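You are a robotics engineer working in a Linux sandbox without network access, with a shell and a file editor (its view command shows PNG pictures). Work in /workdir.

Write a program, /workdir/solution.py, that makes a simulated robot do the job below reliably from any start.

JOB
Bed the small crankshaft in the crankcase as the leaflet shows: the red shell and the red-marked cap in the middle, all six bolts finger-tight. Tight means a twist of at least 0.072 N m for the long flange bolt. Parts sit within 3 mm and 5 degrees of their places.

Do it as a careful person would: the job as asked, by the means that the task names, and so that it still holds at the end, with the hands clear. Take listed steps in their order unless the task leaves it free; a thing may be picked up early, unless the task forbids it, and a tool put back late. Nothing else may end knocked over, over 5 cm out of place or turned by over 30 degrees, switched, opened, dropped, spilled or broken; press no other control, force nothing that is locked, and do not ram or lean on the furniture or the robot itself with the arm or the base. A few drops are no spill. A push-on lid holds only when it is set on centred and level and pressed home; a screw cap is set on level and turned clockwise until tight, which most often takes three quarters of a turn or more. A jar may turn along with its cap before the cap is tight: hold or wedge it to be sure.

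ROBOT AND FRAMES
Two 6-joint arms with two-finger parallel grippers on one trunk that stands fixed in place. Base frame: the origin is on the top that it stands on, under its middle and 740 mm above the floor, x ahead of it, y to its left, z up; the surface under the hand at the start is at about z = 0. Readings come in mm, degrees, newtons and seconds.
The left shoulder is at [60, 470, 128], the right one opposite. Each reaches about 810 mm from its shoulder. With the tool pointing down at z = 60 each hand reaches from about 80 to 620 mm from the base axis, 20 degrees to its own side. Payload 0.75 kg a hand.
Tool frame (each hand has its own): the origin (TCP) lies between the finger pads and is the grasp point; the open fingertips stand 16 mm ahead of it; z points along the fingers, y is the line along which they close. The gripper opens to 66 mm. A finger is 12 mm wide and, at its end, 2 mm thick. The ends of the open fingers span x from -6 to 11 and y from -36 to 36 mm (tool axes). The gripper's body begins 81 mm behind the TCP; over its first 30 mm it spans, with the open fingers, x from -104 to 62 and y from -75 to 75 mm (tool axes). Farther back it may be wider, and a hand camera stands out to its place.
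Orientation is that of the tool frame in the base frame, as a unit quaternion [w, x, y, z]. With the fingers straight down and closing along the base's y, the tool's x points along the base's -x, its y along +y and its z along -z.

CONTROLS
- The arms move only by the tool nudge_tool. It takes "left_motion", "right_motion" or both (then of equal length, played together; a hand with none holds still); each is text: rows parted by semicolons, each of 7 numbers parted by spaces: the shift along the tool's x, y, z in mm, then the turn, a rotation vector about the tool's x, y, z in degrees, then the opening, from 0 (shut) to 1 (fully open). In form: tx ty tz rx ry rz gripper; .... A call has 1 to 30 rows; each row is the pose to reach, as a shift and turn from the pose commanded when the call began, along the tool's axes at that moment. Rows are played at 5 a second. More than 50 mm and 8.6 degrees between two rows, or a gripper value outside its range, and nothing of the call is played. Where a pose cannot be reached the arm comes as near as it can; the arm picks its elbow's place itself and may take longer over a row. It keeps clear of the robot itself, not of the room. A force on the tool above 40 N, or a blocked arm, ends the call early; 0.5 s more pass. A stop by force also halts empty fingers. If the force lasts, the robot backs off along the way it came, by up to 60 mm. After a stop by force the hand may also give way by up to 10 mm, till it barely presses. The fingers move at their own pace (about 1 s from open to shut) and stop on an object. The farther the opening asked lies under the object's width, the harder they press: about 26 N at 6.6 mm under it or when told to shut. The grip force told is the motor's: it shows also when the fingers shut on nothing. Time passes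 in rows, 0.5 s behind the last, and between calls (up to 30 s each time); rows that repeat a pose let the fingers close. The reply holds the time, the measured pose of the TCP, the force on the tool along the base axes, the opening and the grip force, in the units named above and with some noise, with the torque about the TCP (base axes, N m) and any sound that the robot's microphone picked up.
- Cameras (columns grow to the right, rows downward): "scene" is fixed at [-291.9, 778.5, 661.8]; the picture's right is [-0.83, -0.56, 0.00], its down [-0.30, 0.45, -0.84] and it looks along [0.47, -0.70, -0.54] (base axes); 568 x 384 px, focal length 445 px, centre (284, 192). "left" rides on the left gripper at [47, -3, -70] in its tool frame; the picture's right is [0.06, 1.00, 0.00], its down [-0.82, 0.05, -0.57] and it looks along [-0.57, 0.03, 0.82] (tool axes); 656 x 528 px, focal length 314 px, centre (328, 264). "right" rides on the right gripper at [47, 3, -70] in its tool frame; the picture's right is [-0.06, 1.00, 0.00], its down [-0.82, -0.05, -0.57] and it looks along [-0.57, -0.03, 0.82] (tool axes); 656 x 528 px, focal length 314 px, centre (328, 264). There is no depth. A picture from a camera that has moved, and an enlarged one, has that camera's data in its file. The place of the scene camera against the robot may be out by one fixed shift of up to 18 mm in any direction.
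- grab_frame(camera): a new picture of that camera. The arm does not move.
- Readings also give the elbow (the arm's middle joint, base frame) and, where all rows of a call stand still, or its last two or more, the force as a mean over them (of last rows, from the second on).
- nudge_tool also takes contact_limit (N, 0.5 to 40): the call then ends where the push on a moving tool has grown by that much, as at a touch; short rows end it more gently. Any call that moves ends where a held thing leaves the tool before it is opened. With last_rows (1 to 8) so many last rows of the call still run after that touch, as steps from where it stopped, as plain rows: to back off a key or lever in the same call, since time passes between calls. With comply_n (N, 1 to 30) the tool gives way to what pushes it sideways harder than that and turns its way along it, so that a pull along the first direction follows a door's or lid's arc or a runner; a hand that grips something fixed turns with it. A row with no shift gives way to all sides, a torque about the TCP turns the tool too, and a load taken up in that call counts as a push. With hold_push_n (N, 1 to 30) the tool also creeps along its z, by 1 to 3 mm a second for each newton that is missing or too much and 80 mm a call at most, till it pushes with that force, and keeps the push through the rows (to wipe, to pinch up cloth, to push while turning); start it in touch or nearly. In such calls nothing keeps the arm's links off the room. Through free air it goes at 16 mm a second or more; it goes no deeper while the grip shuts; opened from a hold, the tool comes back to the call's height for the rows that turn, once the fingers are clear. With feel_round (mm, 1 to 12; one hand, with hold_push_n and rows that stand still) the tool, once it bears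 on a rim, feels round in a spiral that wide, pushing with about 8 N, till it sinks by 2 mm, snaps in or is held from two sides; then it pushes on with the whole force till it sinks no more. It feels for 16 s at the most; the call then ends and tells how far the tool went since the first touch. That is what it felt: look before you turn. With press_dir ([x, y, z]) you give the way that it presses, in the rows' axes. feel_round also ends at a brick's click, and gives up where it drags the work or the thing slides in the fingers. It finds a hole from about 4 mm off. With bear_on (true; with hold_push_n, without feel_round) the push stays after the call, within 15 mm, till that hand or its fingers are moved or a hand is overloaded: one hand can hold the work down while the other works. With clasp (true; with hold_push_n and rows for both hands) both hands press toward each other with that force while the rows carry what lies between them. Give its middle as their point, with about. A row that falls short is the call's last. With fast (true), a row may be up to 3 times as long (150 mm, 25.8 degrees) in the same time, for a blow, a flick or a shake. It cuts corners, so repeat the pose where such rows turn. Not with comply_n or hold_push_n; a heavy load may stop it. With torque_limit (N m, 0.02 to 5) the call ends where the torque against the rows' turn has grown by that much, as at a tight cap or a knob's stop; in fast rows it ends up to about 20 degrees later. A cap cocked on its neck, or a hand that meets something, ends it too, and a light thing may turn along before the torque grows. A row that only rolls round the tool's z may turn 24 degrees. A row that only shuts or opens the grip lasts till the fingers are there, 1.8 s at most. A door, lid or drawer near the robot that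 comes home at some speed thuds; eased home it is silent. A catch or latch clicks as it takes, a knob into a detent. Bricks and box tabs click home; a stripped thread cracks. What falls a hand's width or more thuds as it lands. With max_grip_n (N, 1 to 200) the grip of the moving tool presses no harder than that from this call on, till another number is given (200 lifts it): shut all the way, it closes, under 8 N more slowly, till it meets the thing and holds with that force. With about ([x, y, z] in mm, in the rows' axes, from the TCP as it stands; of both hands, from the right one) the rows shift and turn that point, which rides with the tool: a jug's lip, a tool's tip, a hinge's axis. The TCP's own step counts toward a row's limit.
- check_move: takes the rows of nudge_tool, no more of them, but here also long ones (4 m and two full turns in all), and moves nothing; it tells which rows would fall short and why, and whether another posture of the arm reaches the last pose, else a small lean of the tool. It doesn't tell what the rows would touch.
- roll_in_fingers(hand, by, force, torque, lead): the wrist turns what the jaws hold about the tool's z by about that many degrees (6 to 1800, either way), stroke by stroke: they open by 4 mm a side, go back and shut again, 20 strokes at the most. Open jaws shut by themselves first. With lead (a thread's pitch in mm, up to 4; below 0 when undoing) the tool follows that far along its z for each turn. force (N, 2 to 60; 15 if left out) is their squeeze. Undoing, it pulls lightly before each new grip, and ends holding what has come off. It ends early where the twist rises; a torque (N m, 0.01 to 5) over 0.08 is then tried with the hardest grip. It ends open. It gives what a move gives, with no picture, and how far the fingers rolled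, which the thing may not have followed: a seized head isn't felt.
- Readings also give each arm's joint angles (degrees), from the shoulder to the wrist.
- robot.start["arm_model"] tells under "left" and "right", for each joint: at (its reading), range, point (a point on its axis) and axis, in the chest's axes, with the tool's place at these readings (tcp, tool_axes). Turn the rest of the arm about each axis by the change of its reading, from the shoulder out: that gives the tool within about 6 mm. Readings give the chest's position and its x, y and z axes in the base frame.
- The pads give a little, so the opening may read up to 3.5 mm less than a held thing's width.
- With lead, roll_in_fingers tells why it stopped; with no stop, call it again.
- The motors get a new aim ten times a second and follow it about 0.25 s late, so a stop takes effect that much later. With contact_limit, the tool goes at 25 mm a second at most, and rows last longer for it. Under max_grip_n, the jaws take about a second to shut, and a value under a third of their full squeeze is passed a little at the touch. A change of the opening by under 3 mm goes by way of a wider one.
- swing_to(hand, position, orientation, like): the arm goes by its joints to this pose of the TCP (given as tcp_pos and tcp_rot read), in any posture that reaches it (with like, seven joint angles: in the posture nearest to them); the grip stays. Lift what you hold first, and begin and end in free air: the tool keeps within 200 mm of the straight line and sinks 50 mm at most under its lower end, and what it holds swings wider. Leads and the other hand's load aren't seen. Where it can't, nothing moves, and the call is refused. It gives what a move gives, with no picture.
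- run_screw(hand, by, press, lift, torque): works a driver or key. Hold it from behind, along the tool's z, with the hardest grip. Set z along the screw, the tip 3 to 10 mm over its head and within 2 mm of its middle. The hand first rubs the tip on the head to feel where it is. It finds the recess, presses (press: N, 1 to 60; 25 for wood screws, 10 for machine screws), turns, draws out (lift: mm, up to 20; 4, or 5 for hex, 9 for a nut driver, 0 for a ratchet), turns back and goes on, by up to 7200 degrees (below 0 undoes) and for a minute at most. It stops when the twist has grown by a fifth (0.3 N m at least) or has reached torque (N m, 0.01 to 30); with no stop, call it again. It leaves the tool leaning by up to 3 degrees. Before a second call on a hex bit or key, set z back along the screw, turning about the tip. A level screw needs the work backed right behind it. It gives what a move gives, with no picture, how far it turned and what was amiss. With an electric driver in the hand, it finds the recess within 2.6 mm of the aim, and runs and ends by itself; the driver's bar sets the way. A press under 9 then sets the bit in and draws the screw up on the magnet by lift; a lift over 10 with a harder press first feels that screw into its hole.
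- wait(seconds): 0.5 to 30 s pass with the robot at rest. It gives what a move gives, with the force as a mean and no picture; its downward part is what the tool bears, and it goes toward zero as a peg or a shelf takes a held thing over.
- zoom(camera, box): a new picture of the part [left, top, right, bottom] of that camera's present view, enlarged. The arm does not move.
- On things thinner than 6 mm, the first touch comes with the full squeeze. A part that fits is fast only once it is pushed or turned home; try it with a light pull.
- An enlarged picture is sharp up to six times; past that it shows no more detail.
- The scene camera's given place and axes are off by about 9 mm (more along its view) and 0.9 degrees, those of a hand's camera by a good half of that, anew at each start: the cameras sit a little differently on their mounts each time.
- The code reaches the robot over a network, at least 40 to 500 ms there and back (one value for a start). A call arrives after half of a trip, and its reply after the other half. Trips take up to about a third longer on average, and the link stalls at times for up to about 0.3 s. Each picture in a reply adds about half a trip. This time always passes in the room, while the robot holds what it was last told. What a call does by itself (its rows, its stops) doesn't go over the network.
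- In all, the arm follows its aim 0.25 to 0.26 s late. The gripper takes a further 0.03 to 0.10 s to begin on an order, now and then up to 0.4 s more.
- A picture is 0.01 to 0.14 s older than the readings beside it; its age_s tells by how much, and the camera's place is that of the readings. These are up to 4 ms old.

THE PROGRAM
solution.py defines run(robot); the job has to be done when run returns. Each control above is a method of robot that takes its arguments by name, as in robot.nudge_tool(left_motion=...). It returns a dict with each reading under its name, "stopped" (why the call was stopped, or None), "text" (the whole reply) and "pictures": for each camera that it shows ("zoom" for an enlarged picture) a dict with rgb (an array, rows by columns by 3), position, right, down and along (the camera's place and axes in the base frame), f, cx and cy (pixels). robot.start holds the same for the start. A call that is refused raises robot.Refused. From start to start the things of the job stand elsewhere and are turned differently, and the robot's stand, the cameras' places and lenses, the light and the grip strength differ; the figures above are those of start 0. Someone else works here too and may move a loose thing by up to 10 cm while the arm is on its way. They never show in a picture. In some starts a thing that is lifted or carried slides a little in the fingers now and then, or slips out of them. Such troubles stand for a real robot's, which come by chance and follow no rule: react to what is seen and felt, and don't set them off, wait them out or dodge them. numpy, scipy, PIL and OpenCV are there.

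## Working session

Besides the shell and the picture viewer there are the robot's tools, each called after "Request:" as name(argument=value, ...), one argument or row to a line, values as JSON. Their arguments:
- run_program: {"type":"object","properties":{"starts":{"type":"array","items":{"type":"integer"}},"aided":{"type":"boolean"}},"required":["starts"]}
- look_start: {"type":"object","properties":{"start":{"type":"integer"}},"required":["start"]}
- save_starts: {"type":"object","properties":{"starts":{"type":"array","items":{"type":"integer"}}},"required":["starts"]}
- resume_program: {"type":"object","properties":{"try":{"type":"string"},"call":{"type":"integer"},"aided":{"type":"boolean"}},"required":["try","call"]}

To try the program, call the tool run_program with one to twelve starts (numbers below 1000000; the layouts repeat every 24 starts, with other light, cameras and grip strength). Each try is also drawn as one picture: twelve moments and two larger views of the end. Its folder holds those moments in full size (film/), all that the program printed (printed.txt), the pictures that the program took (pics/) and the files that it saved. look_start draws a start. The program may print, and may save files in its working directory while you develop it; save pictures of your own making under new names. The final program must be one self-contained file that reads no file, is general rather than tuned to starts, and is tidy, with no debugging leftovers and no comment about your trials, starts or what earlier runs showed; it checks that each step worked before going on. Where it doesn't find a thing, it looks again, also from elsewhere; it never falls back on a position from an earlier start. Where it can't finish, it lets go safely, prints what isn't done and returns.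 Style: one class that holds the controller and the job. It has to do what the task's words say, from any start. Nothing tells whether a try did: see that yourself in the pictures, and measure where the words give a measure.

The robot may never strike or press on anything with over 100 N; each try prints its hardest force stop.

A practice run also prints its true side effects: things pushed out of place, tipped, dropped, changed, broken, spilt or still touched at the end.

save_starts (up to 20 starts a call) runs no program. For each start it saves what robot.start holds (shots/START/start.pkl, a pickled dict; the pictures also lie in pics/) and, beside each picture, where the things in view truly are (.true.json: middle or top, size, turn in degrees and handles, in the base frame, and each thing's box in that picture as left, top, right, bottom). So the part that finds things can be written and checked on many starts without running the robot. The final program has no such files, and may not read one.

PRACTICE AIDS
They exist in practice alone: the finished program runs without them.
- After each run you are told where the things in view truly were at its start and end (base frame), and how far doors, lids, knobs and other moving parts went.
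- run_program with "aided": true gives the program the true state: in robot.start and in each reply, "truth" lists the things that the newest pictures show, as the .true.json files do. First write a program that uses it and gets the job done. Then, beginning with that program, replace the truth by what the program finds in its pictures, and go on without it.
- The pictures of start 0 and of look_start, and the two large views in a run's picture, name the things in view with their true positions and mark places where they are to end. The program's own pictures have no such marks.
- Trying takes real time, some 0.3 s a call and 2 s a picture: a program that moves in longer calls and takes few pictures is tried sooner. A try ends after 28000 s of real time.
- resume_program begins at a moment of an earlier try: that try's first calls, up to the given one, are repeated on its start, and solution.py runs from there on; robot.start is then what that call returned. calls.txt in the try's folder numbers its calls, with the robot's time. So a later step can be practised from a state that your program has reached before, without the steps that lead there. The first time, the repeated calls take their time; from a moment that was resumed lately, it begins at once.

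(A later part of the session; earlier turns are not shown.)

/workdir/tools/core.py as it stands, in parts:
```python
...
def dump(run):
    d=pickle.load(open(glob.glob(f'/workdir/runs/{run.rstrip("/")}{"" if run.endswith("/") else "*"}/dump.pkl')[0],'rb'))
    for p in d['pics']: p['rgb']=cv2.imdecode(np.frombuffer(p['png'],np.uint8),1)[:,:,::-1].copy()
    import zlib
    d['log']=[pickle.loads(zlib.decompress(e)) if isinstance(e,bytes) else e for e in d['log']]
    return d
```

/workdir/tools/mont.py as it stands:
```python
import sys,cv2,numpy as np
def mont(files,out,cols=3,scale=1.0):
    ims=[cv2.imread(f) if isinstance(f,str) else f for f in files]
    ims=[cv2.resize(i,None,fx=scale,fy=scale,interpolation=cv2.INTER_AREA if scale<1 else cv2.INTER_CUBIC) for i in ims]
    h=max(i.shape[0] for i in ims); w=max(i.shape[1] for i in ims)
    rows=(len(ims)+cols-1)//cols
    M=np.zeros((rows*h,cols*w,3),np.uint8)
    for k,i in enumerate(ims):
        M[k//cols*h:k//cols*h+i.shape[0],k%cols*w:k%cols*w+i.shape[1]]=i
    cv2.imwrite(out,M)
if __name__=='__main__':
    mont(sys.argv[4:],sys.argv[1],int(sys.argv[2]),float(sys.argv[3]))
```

Request:
run_program(
  starts=[3,43,42,28,36,35,37,34,45,40],
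  aided=true,
)

```text
start 3: the program ran to its end; ended at 606 s after 283 calls; force stops 0; side effects: none; picture: runs/035_start3/film.png
truly, at the start (base frame, mm): small crankshaft middle [231.0, 415.0, 42.0], turned -65.0 degrees; copper bearing shell middle [39.0, 258.0, 21.0], turned -95.0 degrees; narrow main cap middle [207.0, -182.0, 14.0], turned -77.0 degrees; red bearing shell middle [29.0, 155.0, 21.0], turned -95.0 degrees; wide main cap middle [257.0, -88.0, 14.0], turned -109.0 degrees; copper bearing shell middle [34.0, 206.0, 21.0], turned -95.0 degrees; narrow main cap middle [202.0, -272.0, 14.0], turned -62.0 degrees; long flange bolt middle [61.0, -240.0, 29.0], turned -102.0 degrees; leaflet middle [460.0, 7.0, 133.0], turned -103.0 degrees; crankshaft holder middle [235.0, 406.0, 19.0], turned -65.0 degrees; long bolt holder middle [48.0, -190.0, 15.0], turned -102.0 degrees; shell holder middle [34.0, 206.0, 12.0], turned -95.0 degrees
truly, at the end (base frame, mm): small crankshaft middle [160.0, 90.0, 72.0], turned -90.0 degrees; copper bearing shell middle [160.0, 14.0, 63.0], turned -90.0 degrees; narrow main cap middle [207.0, -182.0, 14.0], turned -77.0 degrees; red bearing shell middle [160.0, 80.0, 63.0], turned -90.0 degrees; wide main cap middle [257.0, -88.0, 14.0], turned -109.0 degrees; copper bearing shell middle [160.0, 146.0, 63.0], turned -90.0 degrees; narrow main cap middle [160.0, 14.0, 86.0], turned -90.0 degrees; long flange bolt middle [61.0, -240.0, 29.0], turned -102.0 degrees; crankshaft holder middle [235.0, 406.0, 19.0], turned -65.0 degrees; long bolt holder middle [48.0, -190.0, 15.0], turned -102.0 degrees; shell holder middle [34.0, 206.0, 12.0], turned -95.0 degrees; leaflet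 middle [460.0, 7.0, 133.0], turned -103.0 degrees
283 t605 FAILED narrow cap the narrow cap lies where the fingers cannot get at it
f.seats()[-1])) | try: return plain(kind,*a) | self.mark('install '+a[0]); return super().install(*a) | if not self.take(hand, part): | (h,t); self.note('taken',t['kind'],r,self.gap(h),loud=not r); return r | meError(f"the {part['kind']} lies where the fingers cannot get at it") | RuntimeError: the narrow cap lies where the fingers cannot get at it
real 577 cpu 50 MB 259

start 43: the program ran to its end; ended at 775 s after 451 calls; force stops 0; side effects: none; picture: runs/035_start43/film.png
truly, at the start (base frame, mm): small crankshaft middle [255.0, 417.0, 42.0], turned -96.0 degrees; copper bearing shell middle [118.0, 353.0, 21.0], turned -106.0 degrees; narrow main cap middle [260.0, -197.0, 14.0], turned -86.0 degrees; red bearing shell middle [88.0, 253.0, 21.0], turned -106.0 degrees; wide main cap middle [277.0, -57.0, 14.0], turned -62.0 degrees; copper bearing shell middle [103.0, 303.0, 21.0], turned -106.0 degrees; narrow main cap middle [116.0, -286.0, 14.0], turned -107.0 degrees; long flange bolt middle [102.0, -100.0, 29.0], turned -124.0 degrees; long flange bolt middle [140.0, -125.0, 29.0], turned -124.0 degrees; long flange bolt middle [76.0, -138.0, 29.0], turned -124.0 degrees; long flange bolt middle [114.0, -164.0, 29.0], turned -124.0 degrees; long flange bolt middle [51.0, -176.0, 29.0], turned -124.0 degrees; long flange bolt middle [89.0, -202.0, 29.0], turned -124.0 degrees; leaflet middle [463.0, -11.0, 133.0], turned -94.0 degrees; long bolt holder middle [95.0, -151.0, 15.0], turned -124.0 degrees; crankshaft holder middle [254.0, 407.0, 19.0], turned -96.0 degrees
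truly, at the end (base frame, mm): small crankshaft middle [160.0, 89.0, 72.0], turned -90.0 degrees; copper bearing shell middle [160.0, 14.0, 63.0], turned -90.0 degrees; narrow main cap middle [260.0, -197.0, 14.0], turned -86.0 degrees; red bearing shell middle [160.0, 80.0, 63.0], turned -90.0 degrees; wide main cap middle [277.0, -57.0, 14.0], turned -62.0 degrees; copper bearing shell middle [159.0, 146.0, 64.0], turned -90.0 degrees; narrow main cap middle [160.0, 14.0, 86.0], turned -90.0 degrees; long flange bolt middle [102.0, -100.0, 29.0], turned -124.0 degrees; long flange bolt middle [140.0, -125.0, 29.0], turned -124.0 degrees; long flange bolt middle [76.0, -138.0, 29.0], turned -124.0 degrees; long flange bolt middle [114.0, -164.0, 29.0], turned -124.0 degrees; long flange bolt middle [51.0, -176.0, 29.0], turned -124.0 degrees; long flange bolt middle [89.0, -202.0, 29.0], turned -124.0 degrees; long bolt holder middle [95.0, -151.0, 15.0], turned -124.0 degrees; shell holder middle [101.0, 306.0, 12.0], turned -107.0 degrees; crankshaft holder middle [255.0, 407.0, 19.0], turned -96.0 degrees
194 t342 SLID shell holder [23.0 -19.3 0.0 0.0 0.0 -20.0] True
194 t342 taken copper shell False 65.7
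280 t489  held copper shell 0.79 [1.5 -0.1 -2.8 0.1 -4.2 -0.3]
321 t563 SLID shell holder [-26.7 14.4 0.0 0.0 0.0 20.1] True
451 t775 FAILED narrow cap the narrow cap lies where the fingers cannot get at it
f.seats()[-1])) | try: return plain(kind,*a) | self.mark('install '+a[0]); return super().install(*a) | if not self.take(hand, part): | (h,t); self.note('taken',t['kind'],r,self.gap(h),loud=not r); return r | meError(f"the {part['kind']} lies where the fingers cannot get at it") | RuntimeError: the narrow cap lies where the fingers cannot get at it
real 785 cpu 60 MB 260

start 42: the program ran to its end; ended at 581 s after 382 calls; force stops 0; side effects: none; picture: runs/035_start42/film.png
truly, at the start (base frame, mm): small crankshaft middle [201.0, 326.0, 42.0], turned -105.0 degrees; copper bearing shell middle [-8.0, 265.0, 21.0], turned -84.0 degrees; narrow main cap middle [322.0, -266.0, 14.0], turned -119.0 degrees; red bearing shell middle [3.0, 161.0, 21.0], turned -84.0 degrees; wide main cap middle [181.0, -228.0, 14.0], turned -107.0 degrees; copper bearing shell middle [-2.0, 213.0, 21.0], turned -84.0 degrees; narrow main cap middle [115.0, -356.0, 14.0], turned -97.0 degrees; long flange bolt middle [13.0, -197.0, 29.0], turned -59.0 degrees; long flange bolt middle [52.0, -173.0, 29.0], turned -59.0 degrees; long flange bolt middle [36.0, -236.0, 29.0], turned -59.0 degrees; long flange bolt middle [76.0, -213.0, 29.0], turned -59.0 degrees; long flange bolt middle [60.0, -276.0, 29.0], turned -59.0 degrees; long flange bolt middle [99.0, -252.0, 29.0], turned -59.0 degrees; crankshaft holder middle [199.0, 317.0, 19.0], turned -105.0 degrees; grey bench bin middle [590.0, 450.0, 38.0], turned -94.0 degrees
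truly, at the end (base frame, mm): small crankshaft middle [160.0, -11.0, 72.0], turned -90.0 degrees; copper bearing shell middle [160.0, -86.0, 63.0], turned -90.0 degrees; narrow main cap middle [322.0, -266.0, 14.0], turned -119.0 degrees; red bearing shell middle [160.0, -20.0, 63.0], turned -90.0 degrees; wide main cap middle [181.0, -228.0, 14.0], turned -107.0 degrees; copper bearing shell middle [160.0, 46.0, 63.0], turned -90.0 degrees; narrow main cap middle [103.0, -354.0, 14.0], turned -97.0 degrees; long flange bolt middle [13.0, -197.0, 29.0], turned -59.0 degrees; long flange bolt middle [52.0, -173.0, 29.0], turned -59.0 degrees; long flange bolt middle [36.0, -236.0, 29.0], turned -59.0 degrees; long flange bolt middle [76.0, -213.0, 29.0], turned -59.0 degrees; long flange bolt middle [60.0, -276.0, 29.0], turned -59.0 degrees; long flange bolt middle [99.0, -252.0, 29.0], turned -59.0 degrees; long bolt holder middle [56.0, -225.0, 15.0], turned -59.0 degrees; crankshaft holder middle [199.0, 317.0, 19.0], turned -105.0 degrees; shell holder middle [-2.0, 213.0, 12.0], turned -84.0 degrees
332 t554 SLID narrow cap [22.8 55.5 0.0 0.0 0.0 0.0] True
332 t554 taken narrow cap False 65.4
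337 t563  standing narrow cap 0.02 [-15.6 11.7 0.0 -0.0 -0.0 -6.5] at [138.8 -289.4 -0.6]
339 t565 taken narrow cap False 65.4
382 t571 SLID narrow cap [-17.3 -57.5 0.0 0.0 0.0 0.0] False
382 t571 FAILED narrow cap the narrow cap lies where the fingers cannot get at it
f.seats()[-1])) | try: return plain(kind,*a) | self.mark('install '+a[0]); return super().install(*a) | if not self.take(hand, part): | (h,t); self.note('taken',t['kind'],r,self.gap(h),loud=not r); return r | meError(f"the {part['kind']} lies where the fingers cannot get at it") | RuntimeError: the narrow cap lies where the fingers cannot get at it
real 587 cpu 49 MB 259

start 28: the program ran to its end; ended at 1277 s after 750 calls; force stops 0; side effects: none; picture: runs/035_start28/film.png
truly, at the start (base frame, mm): small crankshaft middle [210.0, 255.0, 42.0], turned -103.0 degrees; copper bearing shell middle [61.0, 310.0, 21.0], turned -120.0 degrees; narrow main cap middle [226.0, -237.0, 14.0], turned -83.0 degrees; red bearing shell middle [9.0, 220.0, 21.0], turned -120.0 degrees; wide main cap middle [228.0, -172.0, 14.0], turned -68.0 degrees; copper bearing shell middle [35.0, 265.0, 21.0], turned -120.0 degrees; narrow main cap middle [278.0, -371.0, 14.0], turned -115.0 degrees; long flange bolt middle [54.0, -261.0, 29.0], turned -65.0 degrees; long flange bolt middle [96.0, -241.0, 29.0], turned -65.0 degrees; long flange bolt middle [74.0, -303.0, 29.0], turned -65.0 degrees; long flange bolt middle [116.0, -283.0, 29.0], turned -65.0 degrees; long flange bolt middle [94.0, -344.0, 29.0], turned -65.0 degrees; long flange bolt middle [135.0, -324.0, 29.0], turned -65.0 degrees; grey bench bin middle [590.0, 450.0, 38.0], turned -94.0 degrees; long bolt holder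 middle [95.0, -293.0, 15.0], turned -65.0 degrees; crankshaft holder middle [208.0, 246.0, 19.0], turned -103.0 degrees
truly, at the end (base frame, mm): small crankshaft middle [160.0, -11.0, 72.0], turned -90.0 degrees; copper bearing shell middle [160.0, -86.0, 63.0], turned -90.0 degrees; narrow main cap middle [160.0, 46.0, 86.0], turned -90.0 degrees; red bearing shell middle [161.0, -20.0, 64.0], turned -90.0 degrees; wide main cap middle [160.0, -20.0, 87.0], turned -90.0 degrees; copper bearing shell middle [160.0, 47.0, 63.0], turned -90.0 degrees; narrow main cap middle [160.0, -86.0, 86.0], turned -90.0 degrees; long flange bolt middle [187.0, -20.0, 93.0], turned -91.0 degrees; long flange bolt middle [134.0, -20.0, 93.0], turned -91.0 degrees; long flange bolt middle [186.0, 46.0, 93.0], turned -82.0 degrees; long flange bolt middle [133.0, 46.0, 93.0], turned -91.0 degrees; long flange bolt middle [187.0, -86.0, 93.0], turned -147.0 degrees; long flange bolt middle [134.0, -86.0, 93.0], turned -91.0 degrees; long bolt holder middle [98.0, -281.0, 15.0], turned -66.0 degrees; crankshaft holder middle [207.0, 246.0, 19.0], turned -103.0 degrees; shell holder middle [37.0, 249.0, 12.0], turned -120.0 degrees
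154 t313 SLID shell holder [8.1 -12.6 0.0 0.0 0.0 0.0] True
154 t313 taken copper shell False 65.7
232 t445  held copper shell 0.79 [0.5 0.1 -2.1 0.1 -4.2 -0.1]
495 t857 SLID bolt holder [10.2 11.0 0.0 0.0 0.0 0.0] True
495 t857 taken bolt False 65.7
real 1187 cpu 62 MB 259

start 36: the program ran to its end; ended at 1065 s after 683 calls; force stops 0; side effects: none; picture: runs/035_start36/film.png
truly, at the start (base frame, mm): small crankshaft middle [185.0, 332.0, 42.0], turned -87.0 degrees; copper bearing shell middle [-33.0, 280.0, 21.0], turned -59.0 degrees; narrow main cap middle [134.0, -175.0, 14.0], turned -80.0 degrees; red bearing shell middle [21.0, 192.0, 21.0], turned -59.0 degrees; wide main cap middle [239.0, -195.0, 14.0], turned -91.0 degrees; copper bearing shell middle [-6.0, 236.0, 21.0], turned -59.0 degrees; narrow main cap middle [141.0, -292.0, 14.0], turned -79.0 degrees; long flange bolt middle [18.0, -237.0, 29.0], turned -89.0 degrees; long flange bolt middle [18.0, -283.0, 29.0], turned -89.0 degrees; long flange bolt middle [64.0, -282.0, 29.0], turned -89.0 degrees; long flange bolt middle [19.0, -329.0, 29.0], turned -89.0 degrees; long flange bolt middle [65.0, -328.0, 29.0], turned -89.0 degrees; grey bench bin middle [590.0, 450.0, 38.0], turned -94.0 degrees; crankshaft holder middle [185.0, 322.0, 19.0], turned -87.0 degrees; leaflet middle [444.0, -44.0, 133.0], turned -73.0 degrees; long bolt holder middle [41.0, -282.0, 15.0], turned -89.0 degrees
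truly, at the end (base frame, mm): small crankshaft middle [160.0, -10.0, 72.0], turned -90.0 degrees; copper bearing shell middle [160.0, -86.0, 63.0], turned -90.0 degrees; narrow main cap middle [160.0, 46.0, 86.0], turned -90.0 degrees; red bearing shell middle [160.0, -20.0, 63.0], turned -90.0 degrees; wide main cap middle [160.0, -20.0, 86.0], turned -90.0 degrees; copper bearing shell middle [160.0, 46.0, 63.0], turned -90.0 degrees; narrow main cap middle [160.0, -86.0, 86.0], turned -90.0 degrees; long flange bolt middle [133.0, -20.0, 93.0], turned -90.0 degrees; long flange bolt middle [187.0, -20.0, 93.0], turned -91.0 degrees; long flange bolt middle [134.0, 46.0, 93.0], turned -92.0 degrees; long flange bolt middle [187.0, 46.0, 93.0], turned -90.0 degrees; long flange bolt middle [133.0, -86.0, 93.0], turned 152.0 degrees; long flange bolt middle [187.0, -86.0, 93.0], turned -148.0 degrees; crankshaft holder middle [185.0, 322.0, 19.0], turned -87.0 degrees; long bolt holder middle [41.0, -282.0, 15.0], turned -89.0 degrees; shell holder middle [-6.0, 236.0, 12.0], turned -59.0 degrees
461 t731  held bolt 0.87 [-0.2 -0.2 -3.1 2.6 -2.1 -0.0]
real 1041 cpu 58 MB 260

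start 35: the program ran to its end; ended at 1195 s after 727 calls; force stops 0; side effects: none; picture: runs/035_start35/film.png
truly, at the start (base frame, mm): small crankshaft middle [47.0, -249.0, 42.0], turned 83.0 degrees; copper bearing shell middle [261.0, -265.0, 21.0], turned 110.0 degrees; narrow main cap middle [37.0, 295.0, 14.0], turned 100.0 degrees; red bearing shell middle [226.0, -167.0, 21.0], turned 110.0 degrees; wide main cap middle [65.0, 211.0, 14.0], turned 92.0 degrees; copper bearing shell middle [244.0, -216.0, 21.0], turned 110.0 degrees; narrow main cap middle [209.0, 245.0, 14.0], turned 54.0 degrees; long flange bolt middle [341.0, 151.0, 29.0], turned 89.0 degrees; long flange bolt middle [295.0, 151.0, 29.0], turned 89.0 degrees; long flange bolt middle [341.0, 197.0, 29.0], turned 89.0 degrees; long flange bolt middle [295.0, 197.0, 29.0], turned 89.0 degrees; long flange bolt middle [342.0, 243.0, 29.0], turned 89.0 degrees; long flange bolt middle [296.0, 243.0, 29.0], turned 89.0 degrees; shell holder middle [244.0, -216.0, 12.0], turned 110.0 degrees; long bolt holder middle [318.0, 197.0, 15.0], turned 89.0 degrees; crankshaft holder middle [48.0, -240.0, 19.0], turned 83.0 degrees
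truly, at the end (base frame, mm): small crankshaft middle [140.0, 11.0, 72.0], turned 90.0 degrees; narrow main cap middle [140.0, 86.0, 86.0], turned 90.0 degrees; wide main cap middle [65.0, 248.0, 11.0], turned 91.0 degrees; narrow main cap middle [140.0, -46.0, 87.0], turned 90.0 degrees; long flange bolt middle [113.0, 20.0, 93.0], turned 89.0 degrees; long flange bolt middle [167.0, 20.0, 93.0], turned 89.0 degrees; long flange bolt middle [113.0, -46.0, 93.0], turned 89.0 degrees; long flange bolt middle [114.0, 86.0, 93.0], turned 90.0 degrees; long flange bolt middle [167.0, -46.0, 93.0], turned 89.0 degrees; long flange bolt middle [167.0, 86.0, 93.0], turned 86.0 degrees; crankshaft holder middle [48.0, -240.0, 19.0], turned 83.0 degrees; shell holder middle [245.0, -214.0, 12.0], turned 109.0 degrees; long bolt holder middle [319.0, 196.0, 15.0], turned 89.0 degrees; leaflet middle [-189.0, 36.0, 133.0], turned 86.0 degrees
419 t722 taken wide cap False 0.0
419 t722 FAILED wide cap dropped
real 1118 cpu 67 MB 259

start 37: the program ran to its end; ended at 522 s after 312 calls; force stops 0; side effects: none; picture: runs/035_start37/film.png
truly, at the start (base frame, mm): small crankshaft middle [241.0, 391.0, 42.0], turned -117.0 degrees; copper bearing shell middle [16.0, 281.0, 21.0], turned -99.0 degrees; narrow main cap middle [305.0, -130.0, 14.0], turned -49.0 degrees; red bearing shell middle [-1.0, 178.0, 21.0], turned -99.0 degrees; wide main cap middle [187.0, -70.0, 14.0], turned -86.0 degrees; copper bearing shell middle [8.0, 229.0, 21.0], turned -99.0 degrees; narrow main cap middle [131.0, -247.0, 14.0], turned -74.0 degrees; long flange bolt middle [69.0, -89.0, 29.0], turned -92.0 degrees; long flange bolt middle [115.0, -91.0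, 29.0], turned -92.0 degrees; long flange bolt middle [67.0, -135.0, 29.0], turned -92.0 degrees; long flange bolt middle [113.0, -137.0, 29.0], turned -92.0 degrees; long flange bolt middle [65.0, -181.0, 29.0], turned -92.0 degrees; long flange bolt middle [111.0, -183.0, 29.0], turned -92.0 degrees; leaflet middle [464.0, -31.0, 133.0], turned -92.0 degrees; long bolt holder middle [90.0, -136.0, 15.0], turned -92.0 degrees; crankshaft holder middle [237.0, 382.0, 19.0], turned -117.0 degrees
truly, at the end (base frame, mm): small crankshaft middle [160.0, 90.0, 72.0], turned -90.0 degrees; copper bearing shell middle [160.0, 14.0, 63.0], turned -90.0 degrees; narrow main cap middle [305.0, -130.0, 14.0], turned -49.0 degrees; red bearing shell middle [160.0, 80.0, 63.0], turned -90.0 degrees; wide main cap middle [187.0, -70.0, 14.0], turned -86.0 degrees; copper bearing shell middle [160.0, 146.0, 63.0], turned -90.0 degrees; narrow main cap middle [160.0, 14.0, 86.0], turned -90.0 degrees; long flange bolt middle [69.0, -89.0, 29.0], turned -92.0 degrees; long flange bolt middle [115.0, -91.0, 29.0], turned -92.0 degrees; long flange bolt middle [67.0, -135.0, 29.0], turned -92.0 degrees; long flange bolt middle [113.0, -137.0, 29.0], turned -92.0 degrees; long flange bolt middle [65.0, -181.0, 29.0], turned -92.0 degrees; long flange bolt middle [111.0, -183.0, 29.0], turned -92.0 degrees; long bolt holder middle [90.0, -136.0, 15.0], turned -92.0 degrees; crankshaft holder middle [237.0, 382.0, 19.0], turned -117.0 degrees; shell holder middle [8.0, 228.0, 12.0], turned -100.0 degrees
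312 t521 FAILED narrow cap the narrow cap lies where the fingers cannot get at it
f.seats()[-1])) | try: return plain(kind,*a) | self.mark('install '+a[0]); return super().install(*a) | if not self.take(hand, part): | (h,t); self.note('taken',t['kind'],r,self.gap(h),loud=not r); return r | meError(f"the {part['kind']} lies where the fingers cannot get at it") | RuntimeError: the narrow cap lies where the fingers cannot get at it
real 550 cpu 49 MB 259

start 34: the program ran to its end; ended at 547 s after 311 calls; force stops 0; side effects: none; picture: runs/035_start34/film.png
truly, at the start (base frame, mm): small crankshaft middle [230.0, 323.0, 42.0], turned -104.0 degrees; copper bearing shell middle [-10.0, 325.0, 21.0], turned -70.0 degrees; narrow main cap middle [212.0, -136.0, 14.0], turned -62.0 degrees; wide main cap middle [134.0, -64.0, 14.0], turned -91.0 degrees; copper bearing shell middle [8.0, 276.0, 21.0], turned -70.0 degrees; narrow main cap middle [268.0, -252.0, 14.0], turned -78.0 degrees; long flange bolt middle [87.0, -172.0, 29.0], turned -114.0 degrees; long flange bolt middle [129.0, -191.0, 29.0], turned -114.0 degrees; long flange bolt middle [68.0, -214.0, 29.0], turned -114.0 degrees; long flange bolt middle [110.0, -233.0, 29.0], turned -114.0 degrees; long flange bolt middle [49.0, -256.0, 29.0], turned -114.0 degrees; long flange bolt middle [91.0, -275.0, 29.0], turned -114.0 degrees; leaflet middle [455.0, 44.0, 133.0], turned -76.0 degrees; long bolt holder middle [89.0, -224.0, 15.0], turned -114.0 degrees; crankshaft holder middle [228.0, 314.0, 19.0], turned -104.0 degrees; shell holder middle [8.0, 276.0, 12.0], turned -70.0 degrees
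truly, at the end (base frame, mm): small crankshaft middle [160.0, 89.0, 72.0], turned -90.0 degrees; copper bearing shell middle [160.0, 14.0, 63.0], turned 90.0 degrees; narrow main cap middle [212.0, -136.0, 14.0], turned -62.0 degrees; red bearing shell middle [160.0, 80.0, 63.0], turned -90.0 degrees; wide main cap middle [134.0, -64.0, 14.0], turned -91.0 degrees; copper bearing shell middle [160.0, 146.0, 63.0], turned -90.0 degrees; narrow main cap middle [160.0, 13.0, 86.0], turned -90.0 degrees; long flange bolt middle [87.0, -172.0, 29.0], turned -114.0 degrees; long flange bolt middle [129.0, -191.0, 29.0], turned -114.0 degrees; long flange bolt middle [68.0, -214.0, 29.0], turned -114.0 degrees; long flange bolt middle [110.0, -233.0, 29.0], turned -114.0 degrees; long flange bolt middle [49.0, -256.0, 29.0], turned -114.0 degrees; long flange bolt middle [91.0, -275.0, 29.0], turned -114.0 degrees; crankshaft holder middle [228.0, 314.0, 19.0], turned -104.0 degrees; shell holder middle [8.0, 276.0, 12.0], turned -70.0 degrees; long bolt holder middle [89.0, -224.0, 15.0], turned -114.0 degrees
147 t298  held copper shell 0.9 [-1.6 0.1 -3.4 0.1 0.9 -0.0]
198 t376  held copper shell 0.85 [0.4 -0.1 -3.4 -0.1 -1.2 0.1]
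311 t547 FAILED narrow cap the narrow cap lies where the fingers cannot get at it
f.seats()[-1])) | try: return plain(kind,*a) | self.mark('install '+a[0]); return super().install(*a) | if not self.take(hand, part): | (h,t); self.note('taken',t['kind'],r,self.gap(h),loud=not r); return r | meError(f"the {part['kind']} lies where the fingers cannot get at it") | RuntimeError: the narrow cap lies where the fingers cannot get at it
real 568 cpu 51 MB 259

start 45: the program ran to its end; ended at 1342 s after 917 calls; force stops 0; side effects: none; picture: runs/035_start45/film.png
truly, at the start (base frame, mm): small crankshaft middle [202.0, 277.0, 42.0], turned -106.0 degrees; copper bearing shell middle [6.0, 285.0, 21.0], turned -93.0 degrees; narrow main cap middle [210.0, -279.0, 14.0], turned -64.0 degrees; red bearing shell middle [1.0, 181.0, 21.0], turned -93.0 degrees; wide main cap middle [204.0, -184.0, 14.0], turned -104.0 degrees; copper bearing shell middle [3.0, 233.0, 21.0], turned -93.0 degrees; narrow main cap middle [201.0, -391.0, 14.0], turned -102.0 degrees; long flange bolt middle [63.0, -176.0, 29.0], turned -107.0 degrees; long flange bolt middle [107.0, -189.0, 29.0], turned -107.0 degrees; long flange bolt middle [50.0, -220.0, 29.0], turned -107.0 degrees; long flange bolt middle [94.0, -233.0, 29.0], turned -107.0 degrees; long flange bolt middle [36.0, -263.0, 29.0], turned -107.0 degrees; long flange bolt middle [80.0, -277.0, 29.0], turned -107.0 degrees; leaflet middle [422.0, -83.0, 133.0], turned -75.0 degrees; crankshaft holder middle [200.0, 268.0, 19.0], turned -106.0 degrees; long bolt holder middle [72.0, -226.0, 15.0], turned -107.0 degrees
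truly, at the end (base frame, mm): small crankshaft middle [160.0, -10.0, 72.0], turned -90.0 degrees; copper bearing shell middle [160.0, -86.0, 63.0], turned -90.0 degrees; narrow main cap middle [160.0, 46.0, 86.0], turned -90.0 degrees; red bearing shell middle [160.0, -20.0, 63.0], turned -90.0 degrees; wide main cap middle [160.0, -20.0, 86.0], turned -90.0 degrees; copper bearing shell middle [160.0, 46.0, 63.0], turned -90.0 degrees; narrow main cap middle [210.0, -471.0, 9.0], turned -171.0 degrees; long flange bolt middle [134.0, -20.0, 93.0], turned -90.0 degrees; long flange bolt middle [187.0, -20.0, 93.0], turned -88.0 degrees; long flange bolt middle [133.0, 46.0, 93.0], turned -88.0 degrees; long flange bolt middle [186.0, 46.0, 93.0], turned -89.0 degrees; long flange bolt middle [134.0, -86.0, 93.0], turned -90.0 degrees; long flange bolt middle [187.0, -86.0, 93.0], turned -90.0 degrees; crankshaft holder middle [199.0, 268.0, 19.0], turned -106.0 degrees; long bolt holder middle [72.0, -226.0, 15.0], turned -107.0 degrees; shell holder middle [4.0, 233.0, 12.0], turned -93.0 degrees
305 t504 SLID narrow cap [-11.2 -10.0 0.0 0.0 0.0 0.0] True
305 t504 taken narrow cap False 65.9
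331 t546 nudge_tool >> heard: thud stopped in row 9 (right hand): the held thing left the tool; the commanded pose is now the measure
331 t546 FAILED narrow cap dropped
564 t871  held bolt 0.67 [0.4 -0.0 0.3 -0.0 -9.0 0.0]
675 t1012  held bolt 0.73 [-0.4 -0.0 -1.7 -0.0 11.0 0.0]
742 t1104  held bolt 0.8 [0.2 -0.0 -2.2 -0.0 3.1 0.0]
791 t1172  held bolt 0.67 [-0.1 -0.0 -1.4 -0.0 4.3 0.0]
847 t1247  held bolt 0.68 [-0.3 -0.0 -1.5 -0.0 5.3 0.0]
895 t1309  held bolt 0.59 [0.9 -0.0 0.9 -0.0 -5.1 0.0]
real 1216 cpu 58 MB 259

start 40: the program ran to its end; ended at 1248 s after 764 calls; force stops 0; side effects: none; picture: runs/035_start40/film.png
truly, at the start (base frame, mm): small crankshaft middle [60.0, -247.0, 42.0], turned 100.0 degrees; narrow main cap middle [-26.0, 273.0, 14.0], turned 68.0 degrees; red bearing shell middle [222.0, -197.0, 21.0], turned 59.0 degrees; wide main cap middle [80.0, 193.0, 14.0], turned 104.0 degrees; copper bearing shell middle [195.0, -242.0, 21.0], turned 59.0 degrees; narrow main cap middle [166.0, 270.0, 14.0], turned 82.0 degrees; long flange bolt middle [289.0, 148.0, 29.0], turned 57.0 degrees; long flange bolt middle [250.0, 173.0, 29.0], turned 57.0 degrees; long flange bolt middle [314.0, 187.0, 29.0], turned 57.0 degrees; long flange bolt middle [275.0, 212.0, 29.0], turned 57.0 degrees; long flange bolt middle [339.0, 225.0, 29.0], turned 57.0 degrees; long flange bolt middle [300.0, 251.0, 29.0], turned 57.0 degrees; long bolt holder middle [294.0, 199.0, 15.0], turned 57.0 degrees; shell holder middle [195.0, -242.0, 12.0], turned 59.0 degrees; crankshaft holder middle [58.0, -237.0, 19.0], turned 100.0 degrees
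truly, at the end (base frame, mm): small crankshaft middle [140.0, 10.0, 72.0], turned 90.0 degrees; narrow main cap middle [140.0, 87.0, 86.0], turned 90.0 degrees; wide main cap middle [140.0, 20.0, 86.0], turned 89.0 degrees; narrow main cap middle [140.0, -46.0, 86.0], turned 90.0 degrees; long flange bolt middle [113.0, 20.0, 93.0], turned 31.0 degrees; long flange bolt middle [166.0, -46.0, 93.0], turned 30.0 degrees; long flange bolt middle [166.0, 20.0, 93.0], turned 30.0 degrees; long flange bolt middle [113.0, 86.0, 93.0], turned 30.0 degrees; long flange bolt middle [114.0, -46.0, 93.0], turned 30.0 degrees; long flange bolt middle [166.0, 86.0, 93.0], turned 30.0 degrees; shell holder middle [195.0, -242.0, 12.0], turned 59.0 degrees; crankshaft holder middle [58.0, -237.0, 19.0], turned 100.0 degrees; long bolt holder middle [294.0, 199.0, 15.0], turned 57.0 degrees
real 1158 cpu 61 MB 259
```

```bash
cd /workdir
for s in 35 45; do grep -B7 -A1 "FAILED" runs/035_start$s/notes.txt | cut -c1-150; done; tail -12 runs/035_start3/notes.txt | cut -c1-150;  cat > /tmp/a.py <<'E'
import sys; sys.path.insert(0,'/workdir/tools')
from core import *
d=dump('035_start3/')
for n,c,a,r in d['log'][-2:]: print(n,c,a,r['text'][:700])
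d=dump('035_start42/')
for n,c,a,r in d['log']:
    if 320<=n<=333: print(n,c,r.get('right_tcp_pos'),r.get('right_finger_gap'),r.get('right_ft_force'))
E
python3 /tmp/a.py | cut -c1-900
```

```text
396 t687 MARK install wide cap
396 t687 TAKE left wide cap [67.8 210.6 -0.4]
401 t695  standing wide cap 0.67 [0.4 0.7 0.1 -0.0 0.0 -0.6] at [68.2 211.4 -0.3]
405 t700  standing wide cap 0.74 [-0.2 -0.8 0.0 0.0 0.0 -0.0] at [68.1 210.5 -0.2]
413 t712   settle True 6 [-0.6 -0.1 0.1 -0.1 0.0 -0.4] z 55.34
416 t716   settle True 2 [-0.4 0.1 0.1 -0.0 0.1 0.3] z 39.34
419 t722 taken wide cap False 0.0
419 t722 FAILED wide cap dropped
419 t722 MARK failed
305 t504 TAKE right narrow cap [211.5 -383.3 0.2]
311 t518  standing narrow cap 0.9 [0.3 -0.9 -0.0 -0.0 0.0 0.2] at [211.4 -382.3 0.2]
315 t522  standing narrow cap 0.9 [-0.3 0.2 0.0 0.0 0.0 0.1] at [211.6 -382.5 0.1]
317 t525   settle True 0 [-0.1 0.0 0.4 0.0 -0.1 -0.1] z 55.6
327 t538   settle True 9 [0.2 0.1 -0.0 -0.0 -0.1 0.0] z 39.6
330 t544 taken narrow cap True 17.3
331 t546 nudge_tool >> heard: thud stopped in row 9 (right hand): the held thing left the tool; the commanded pose is now the measure
331 t546 FAILED narrow cap dropped
331 t546 MARK failed
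256 t560  held narrow cap 0.86 [0.3 -0.1 1.7 0.1 -0.1 -0.2]
256 t560  case [0.1 0.1 0.4 -0.1 -0.1 -0.1]
257 t563   settle True 0 [-0.4 0.4 -0.3 0.0 -0.0 -0.0] z 139.91
264 t575   settle True 6 [-0.3 0.0 -0.4 -0.0 0.1 -0.1] z 116.91
268 t582   settle True 3 [-0.2 0.2 -0.5 0.0 -0.0 -0.0] z 111.91
274 t592   settle True 3 [-0.6 0.0 0.1 0.2 0.1 -0.2] z 110.46
274 t592  let go at [-0.1 -65.9 22.4] gap 17.4 F [-0.2, -0.4, -1.9]
280 t602  case [0.1 -0.1 -0.1 -0.0 -0.1 -0.1]
280 t602 INSPECT narrow cap [0.0 -66.0 0.0] 0.83 [0.1 0.1 0.0 -0.0 -0.7 0.3]
280 t602 TAKE left narrow cap [155.0 14.5 72.0]
283 t605 FAILED narrow cap the narrow cap lies where the fingers cannot get at it
283 t605 MARK failed
282 check_move {'left_motion': '-24.985 -90.225 31.122 -1.394 0.357 -0.843 1.000; -31.598 -189.836 35.216 -1.947 -0.086 -1.423 1.000; -16.904 -278.015 39.041 -2.381 -0.600 -1.858 1.000; -17.918 -273.699 142.438 -2.381 -0.600 -1.858 1.000; -19.155 -276.704 142.438 -0.893 0.741 -0.718 1.000'} left hand would fall short: row 2, 3, 4, 5 (row 2: the arm would meet the other arm; short by 27.0 mm and 0.0 degrees; no clear posture reaches the last pose from here)
283 check_move {'left_motion': '-23.790 -90.330 31.138 -1.082 1.052 58.553 1.000; -28.455 -190.047 35.255 -1.252 1.995 119.162 1.000; -11.308 -278.196 39.104 -0.933 3.702 178.102 1.000; -12.321 -273.879 142.501 -0.933 3.702 178.102 1.000; -13.511 -276.899 142.504 1.185 1.423 179.268 1.000'} left hand would fall short: row 2, 3, 4, 5 (row 2: the arm would meet the other arm; short by 59.0 mm and 36.0 degrees; no clear posture reaches the last pose from here; it does with the tool turned by [21.0, -22.0, 0.0] degrees about the base axes)
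320 check_move None None None
321 check_move None None None
322 nudge_tool [156.2, -352.5, 193.2] 66.1 [-2.4, 0.0, -2.4]
323 nudge_tool [157.2, -351.2, 67.7] 66.1 [0.5, 3.5, -1.6]
324 nudge_tool [157.2, -351.3, 67.8] 66.1 [-1.1, 1.7, -1.5]
325 nudge_tool [156.7, -351.0, 53.4] 66.1 [-1.6, 2.2, -0.4]
326 nudge_tool [155.9, -350.2, 21.7] 66.1 [-0.7, 1.9, -1.6]
327 nudge_tool [156.1, -349.7, 22.6] 0.1 [-0.6, 0.4, -0.5]
328 nudge_tool [184.6, -297.8, 22.0] 0.1 [-1.2, -1.8, 1.9]
329 nudge_tool [184.9, -297.3, 22.0] 0.1 [0.0, -2.6, 1.6]
330 nudge_tool [185.0, -297.3, 22.0] 65.4 [0.1, -3.3, 2.3]
331 nudge_tool [185.5, -298.6, 72.5] 65.4 [-0.7, 0.0, -0.1]
332 nudge_tool [185.6, -298.5, 72.6] 65.4 [0.3, 0.5, 0.2]
333 nudge_tool [185.6, -298.4, 72.6] 65.4 [0.2, 0.6, -0.9]
```

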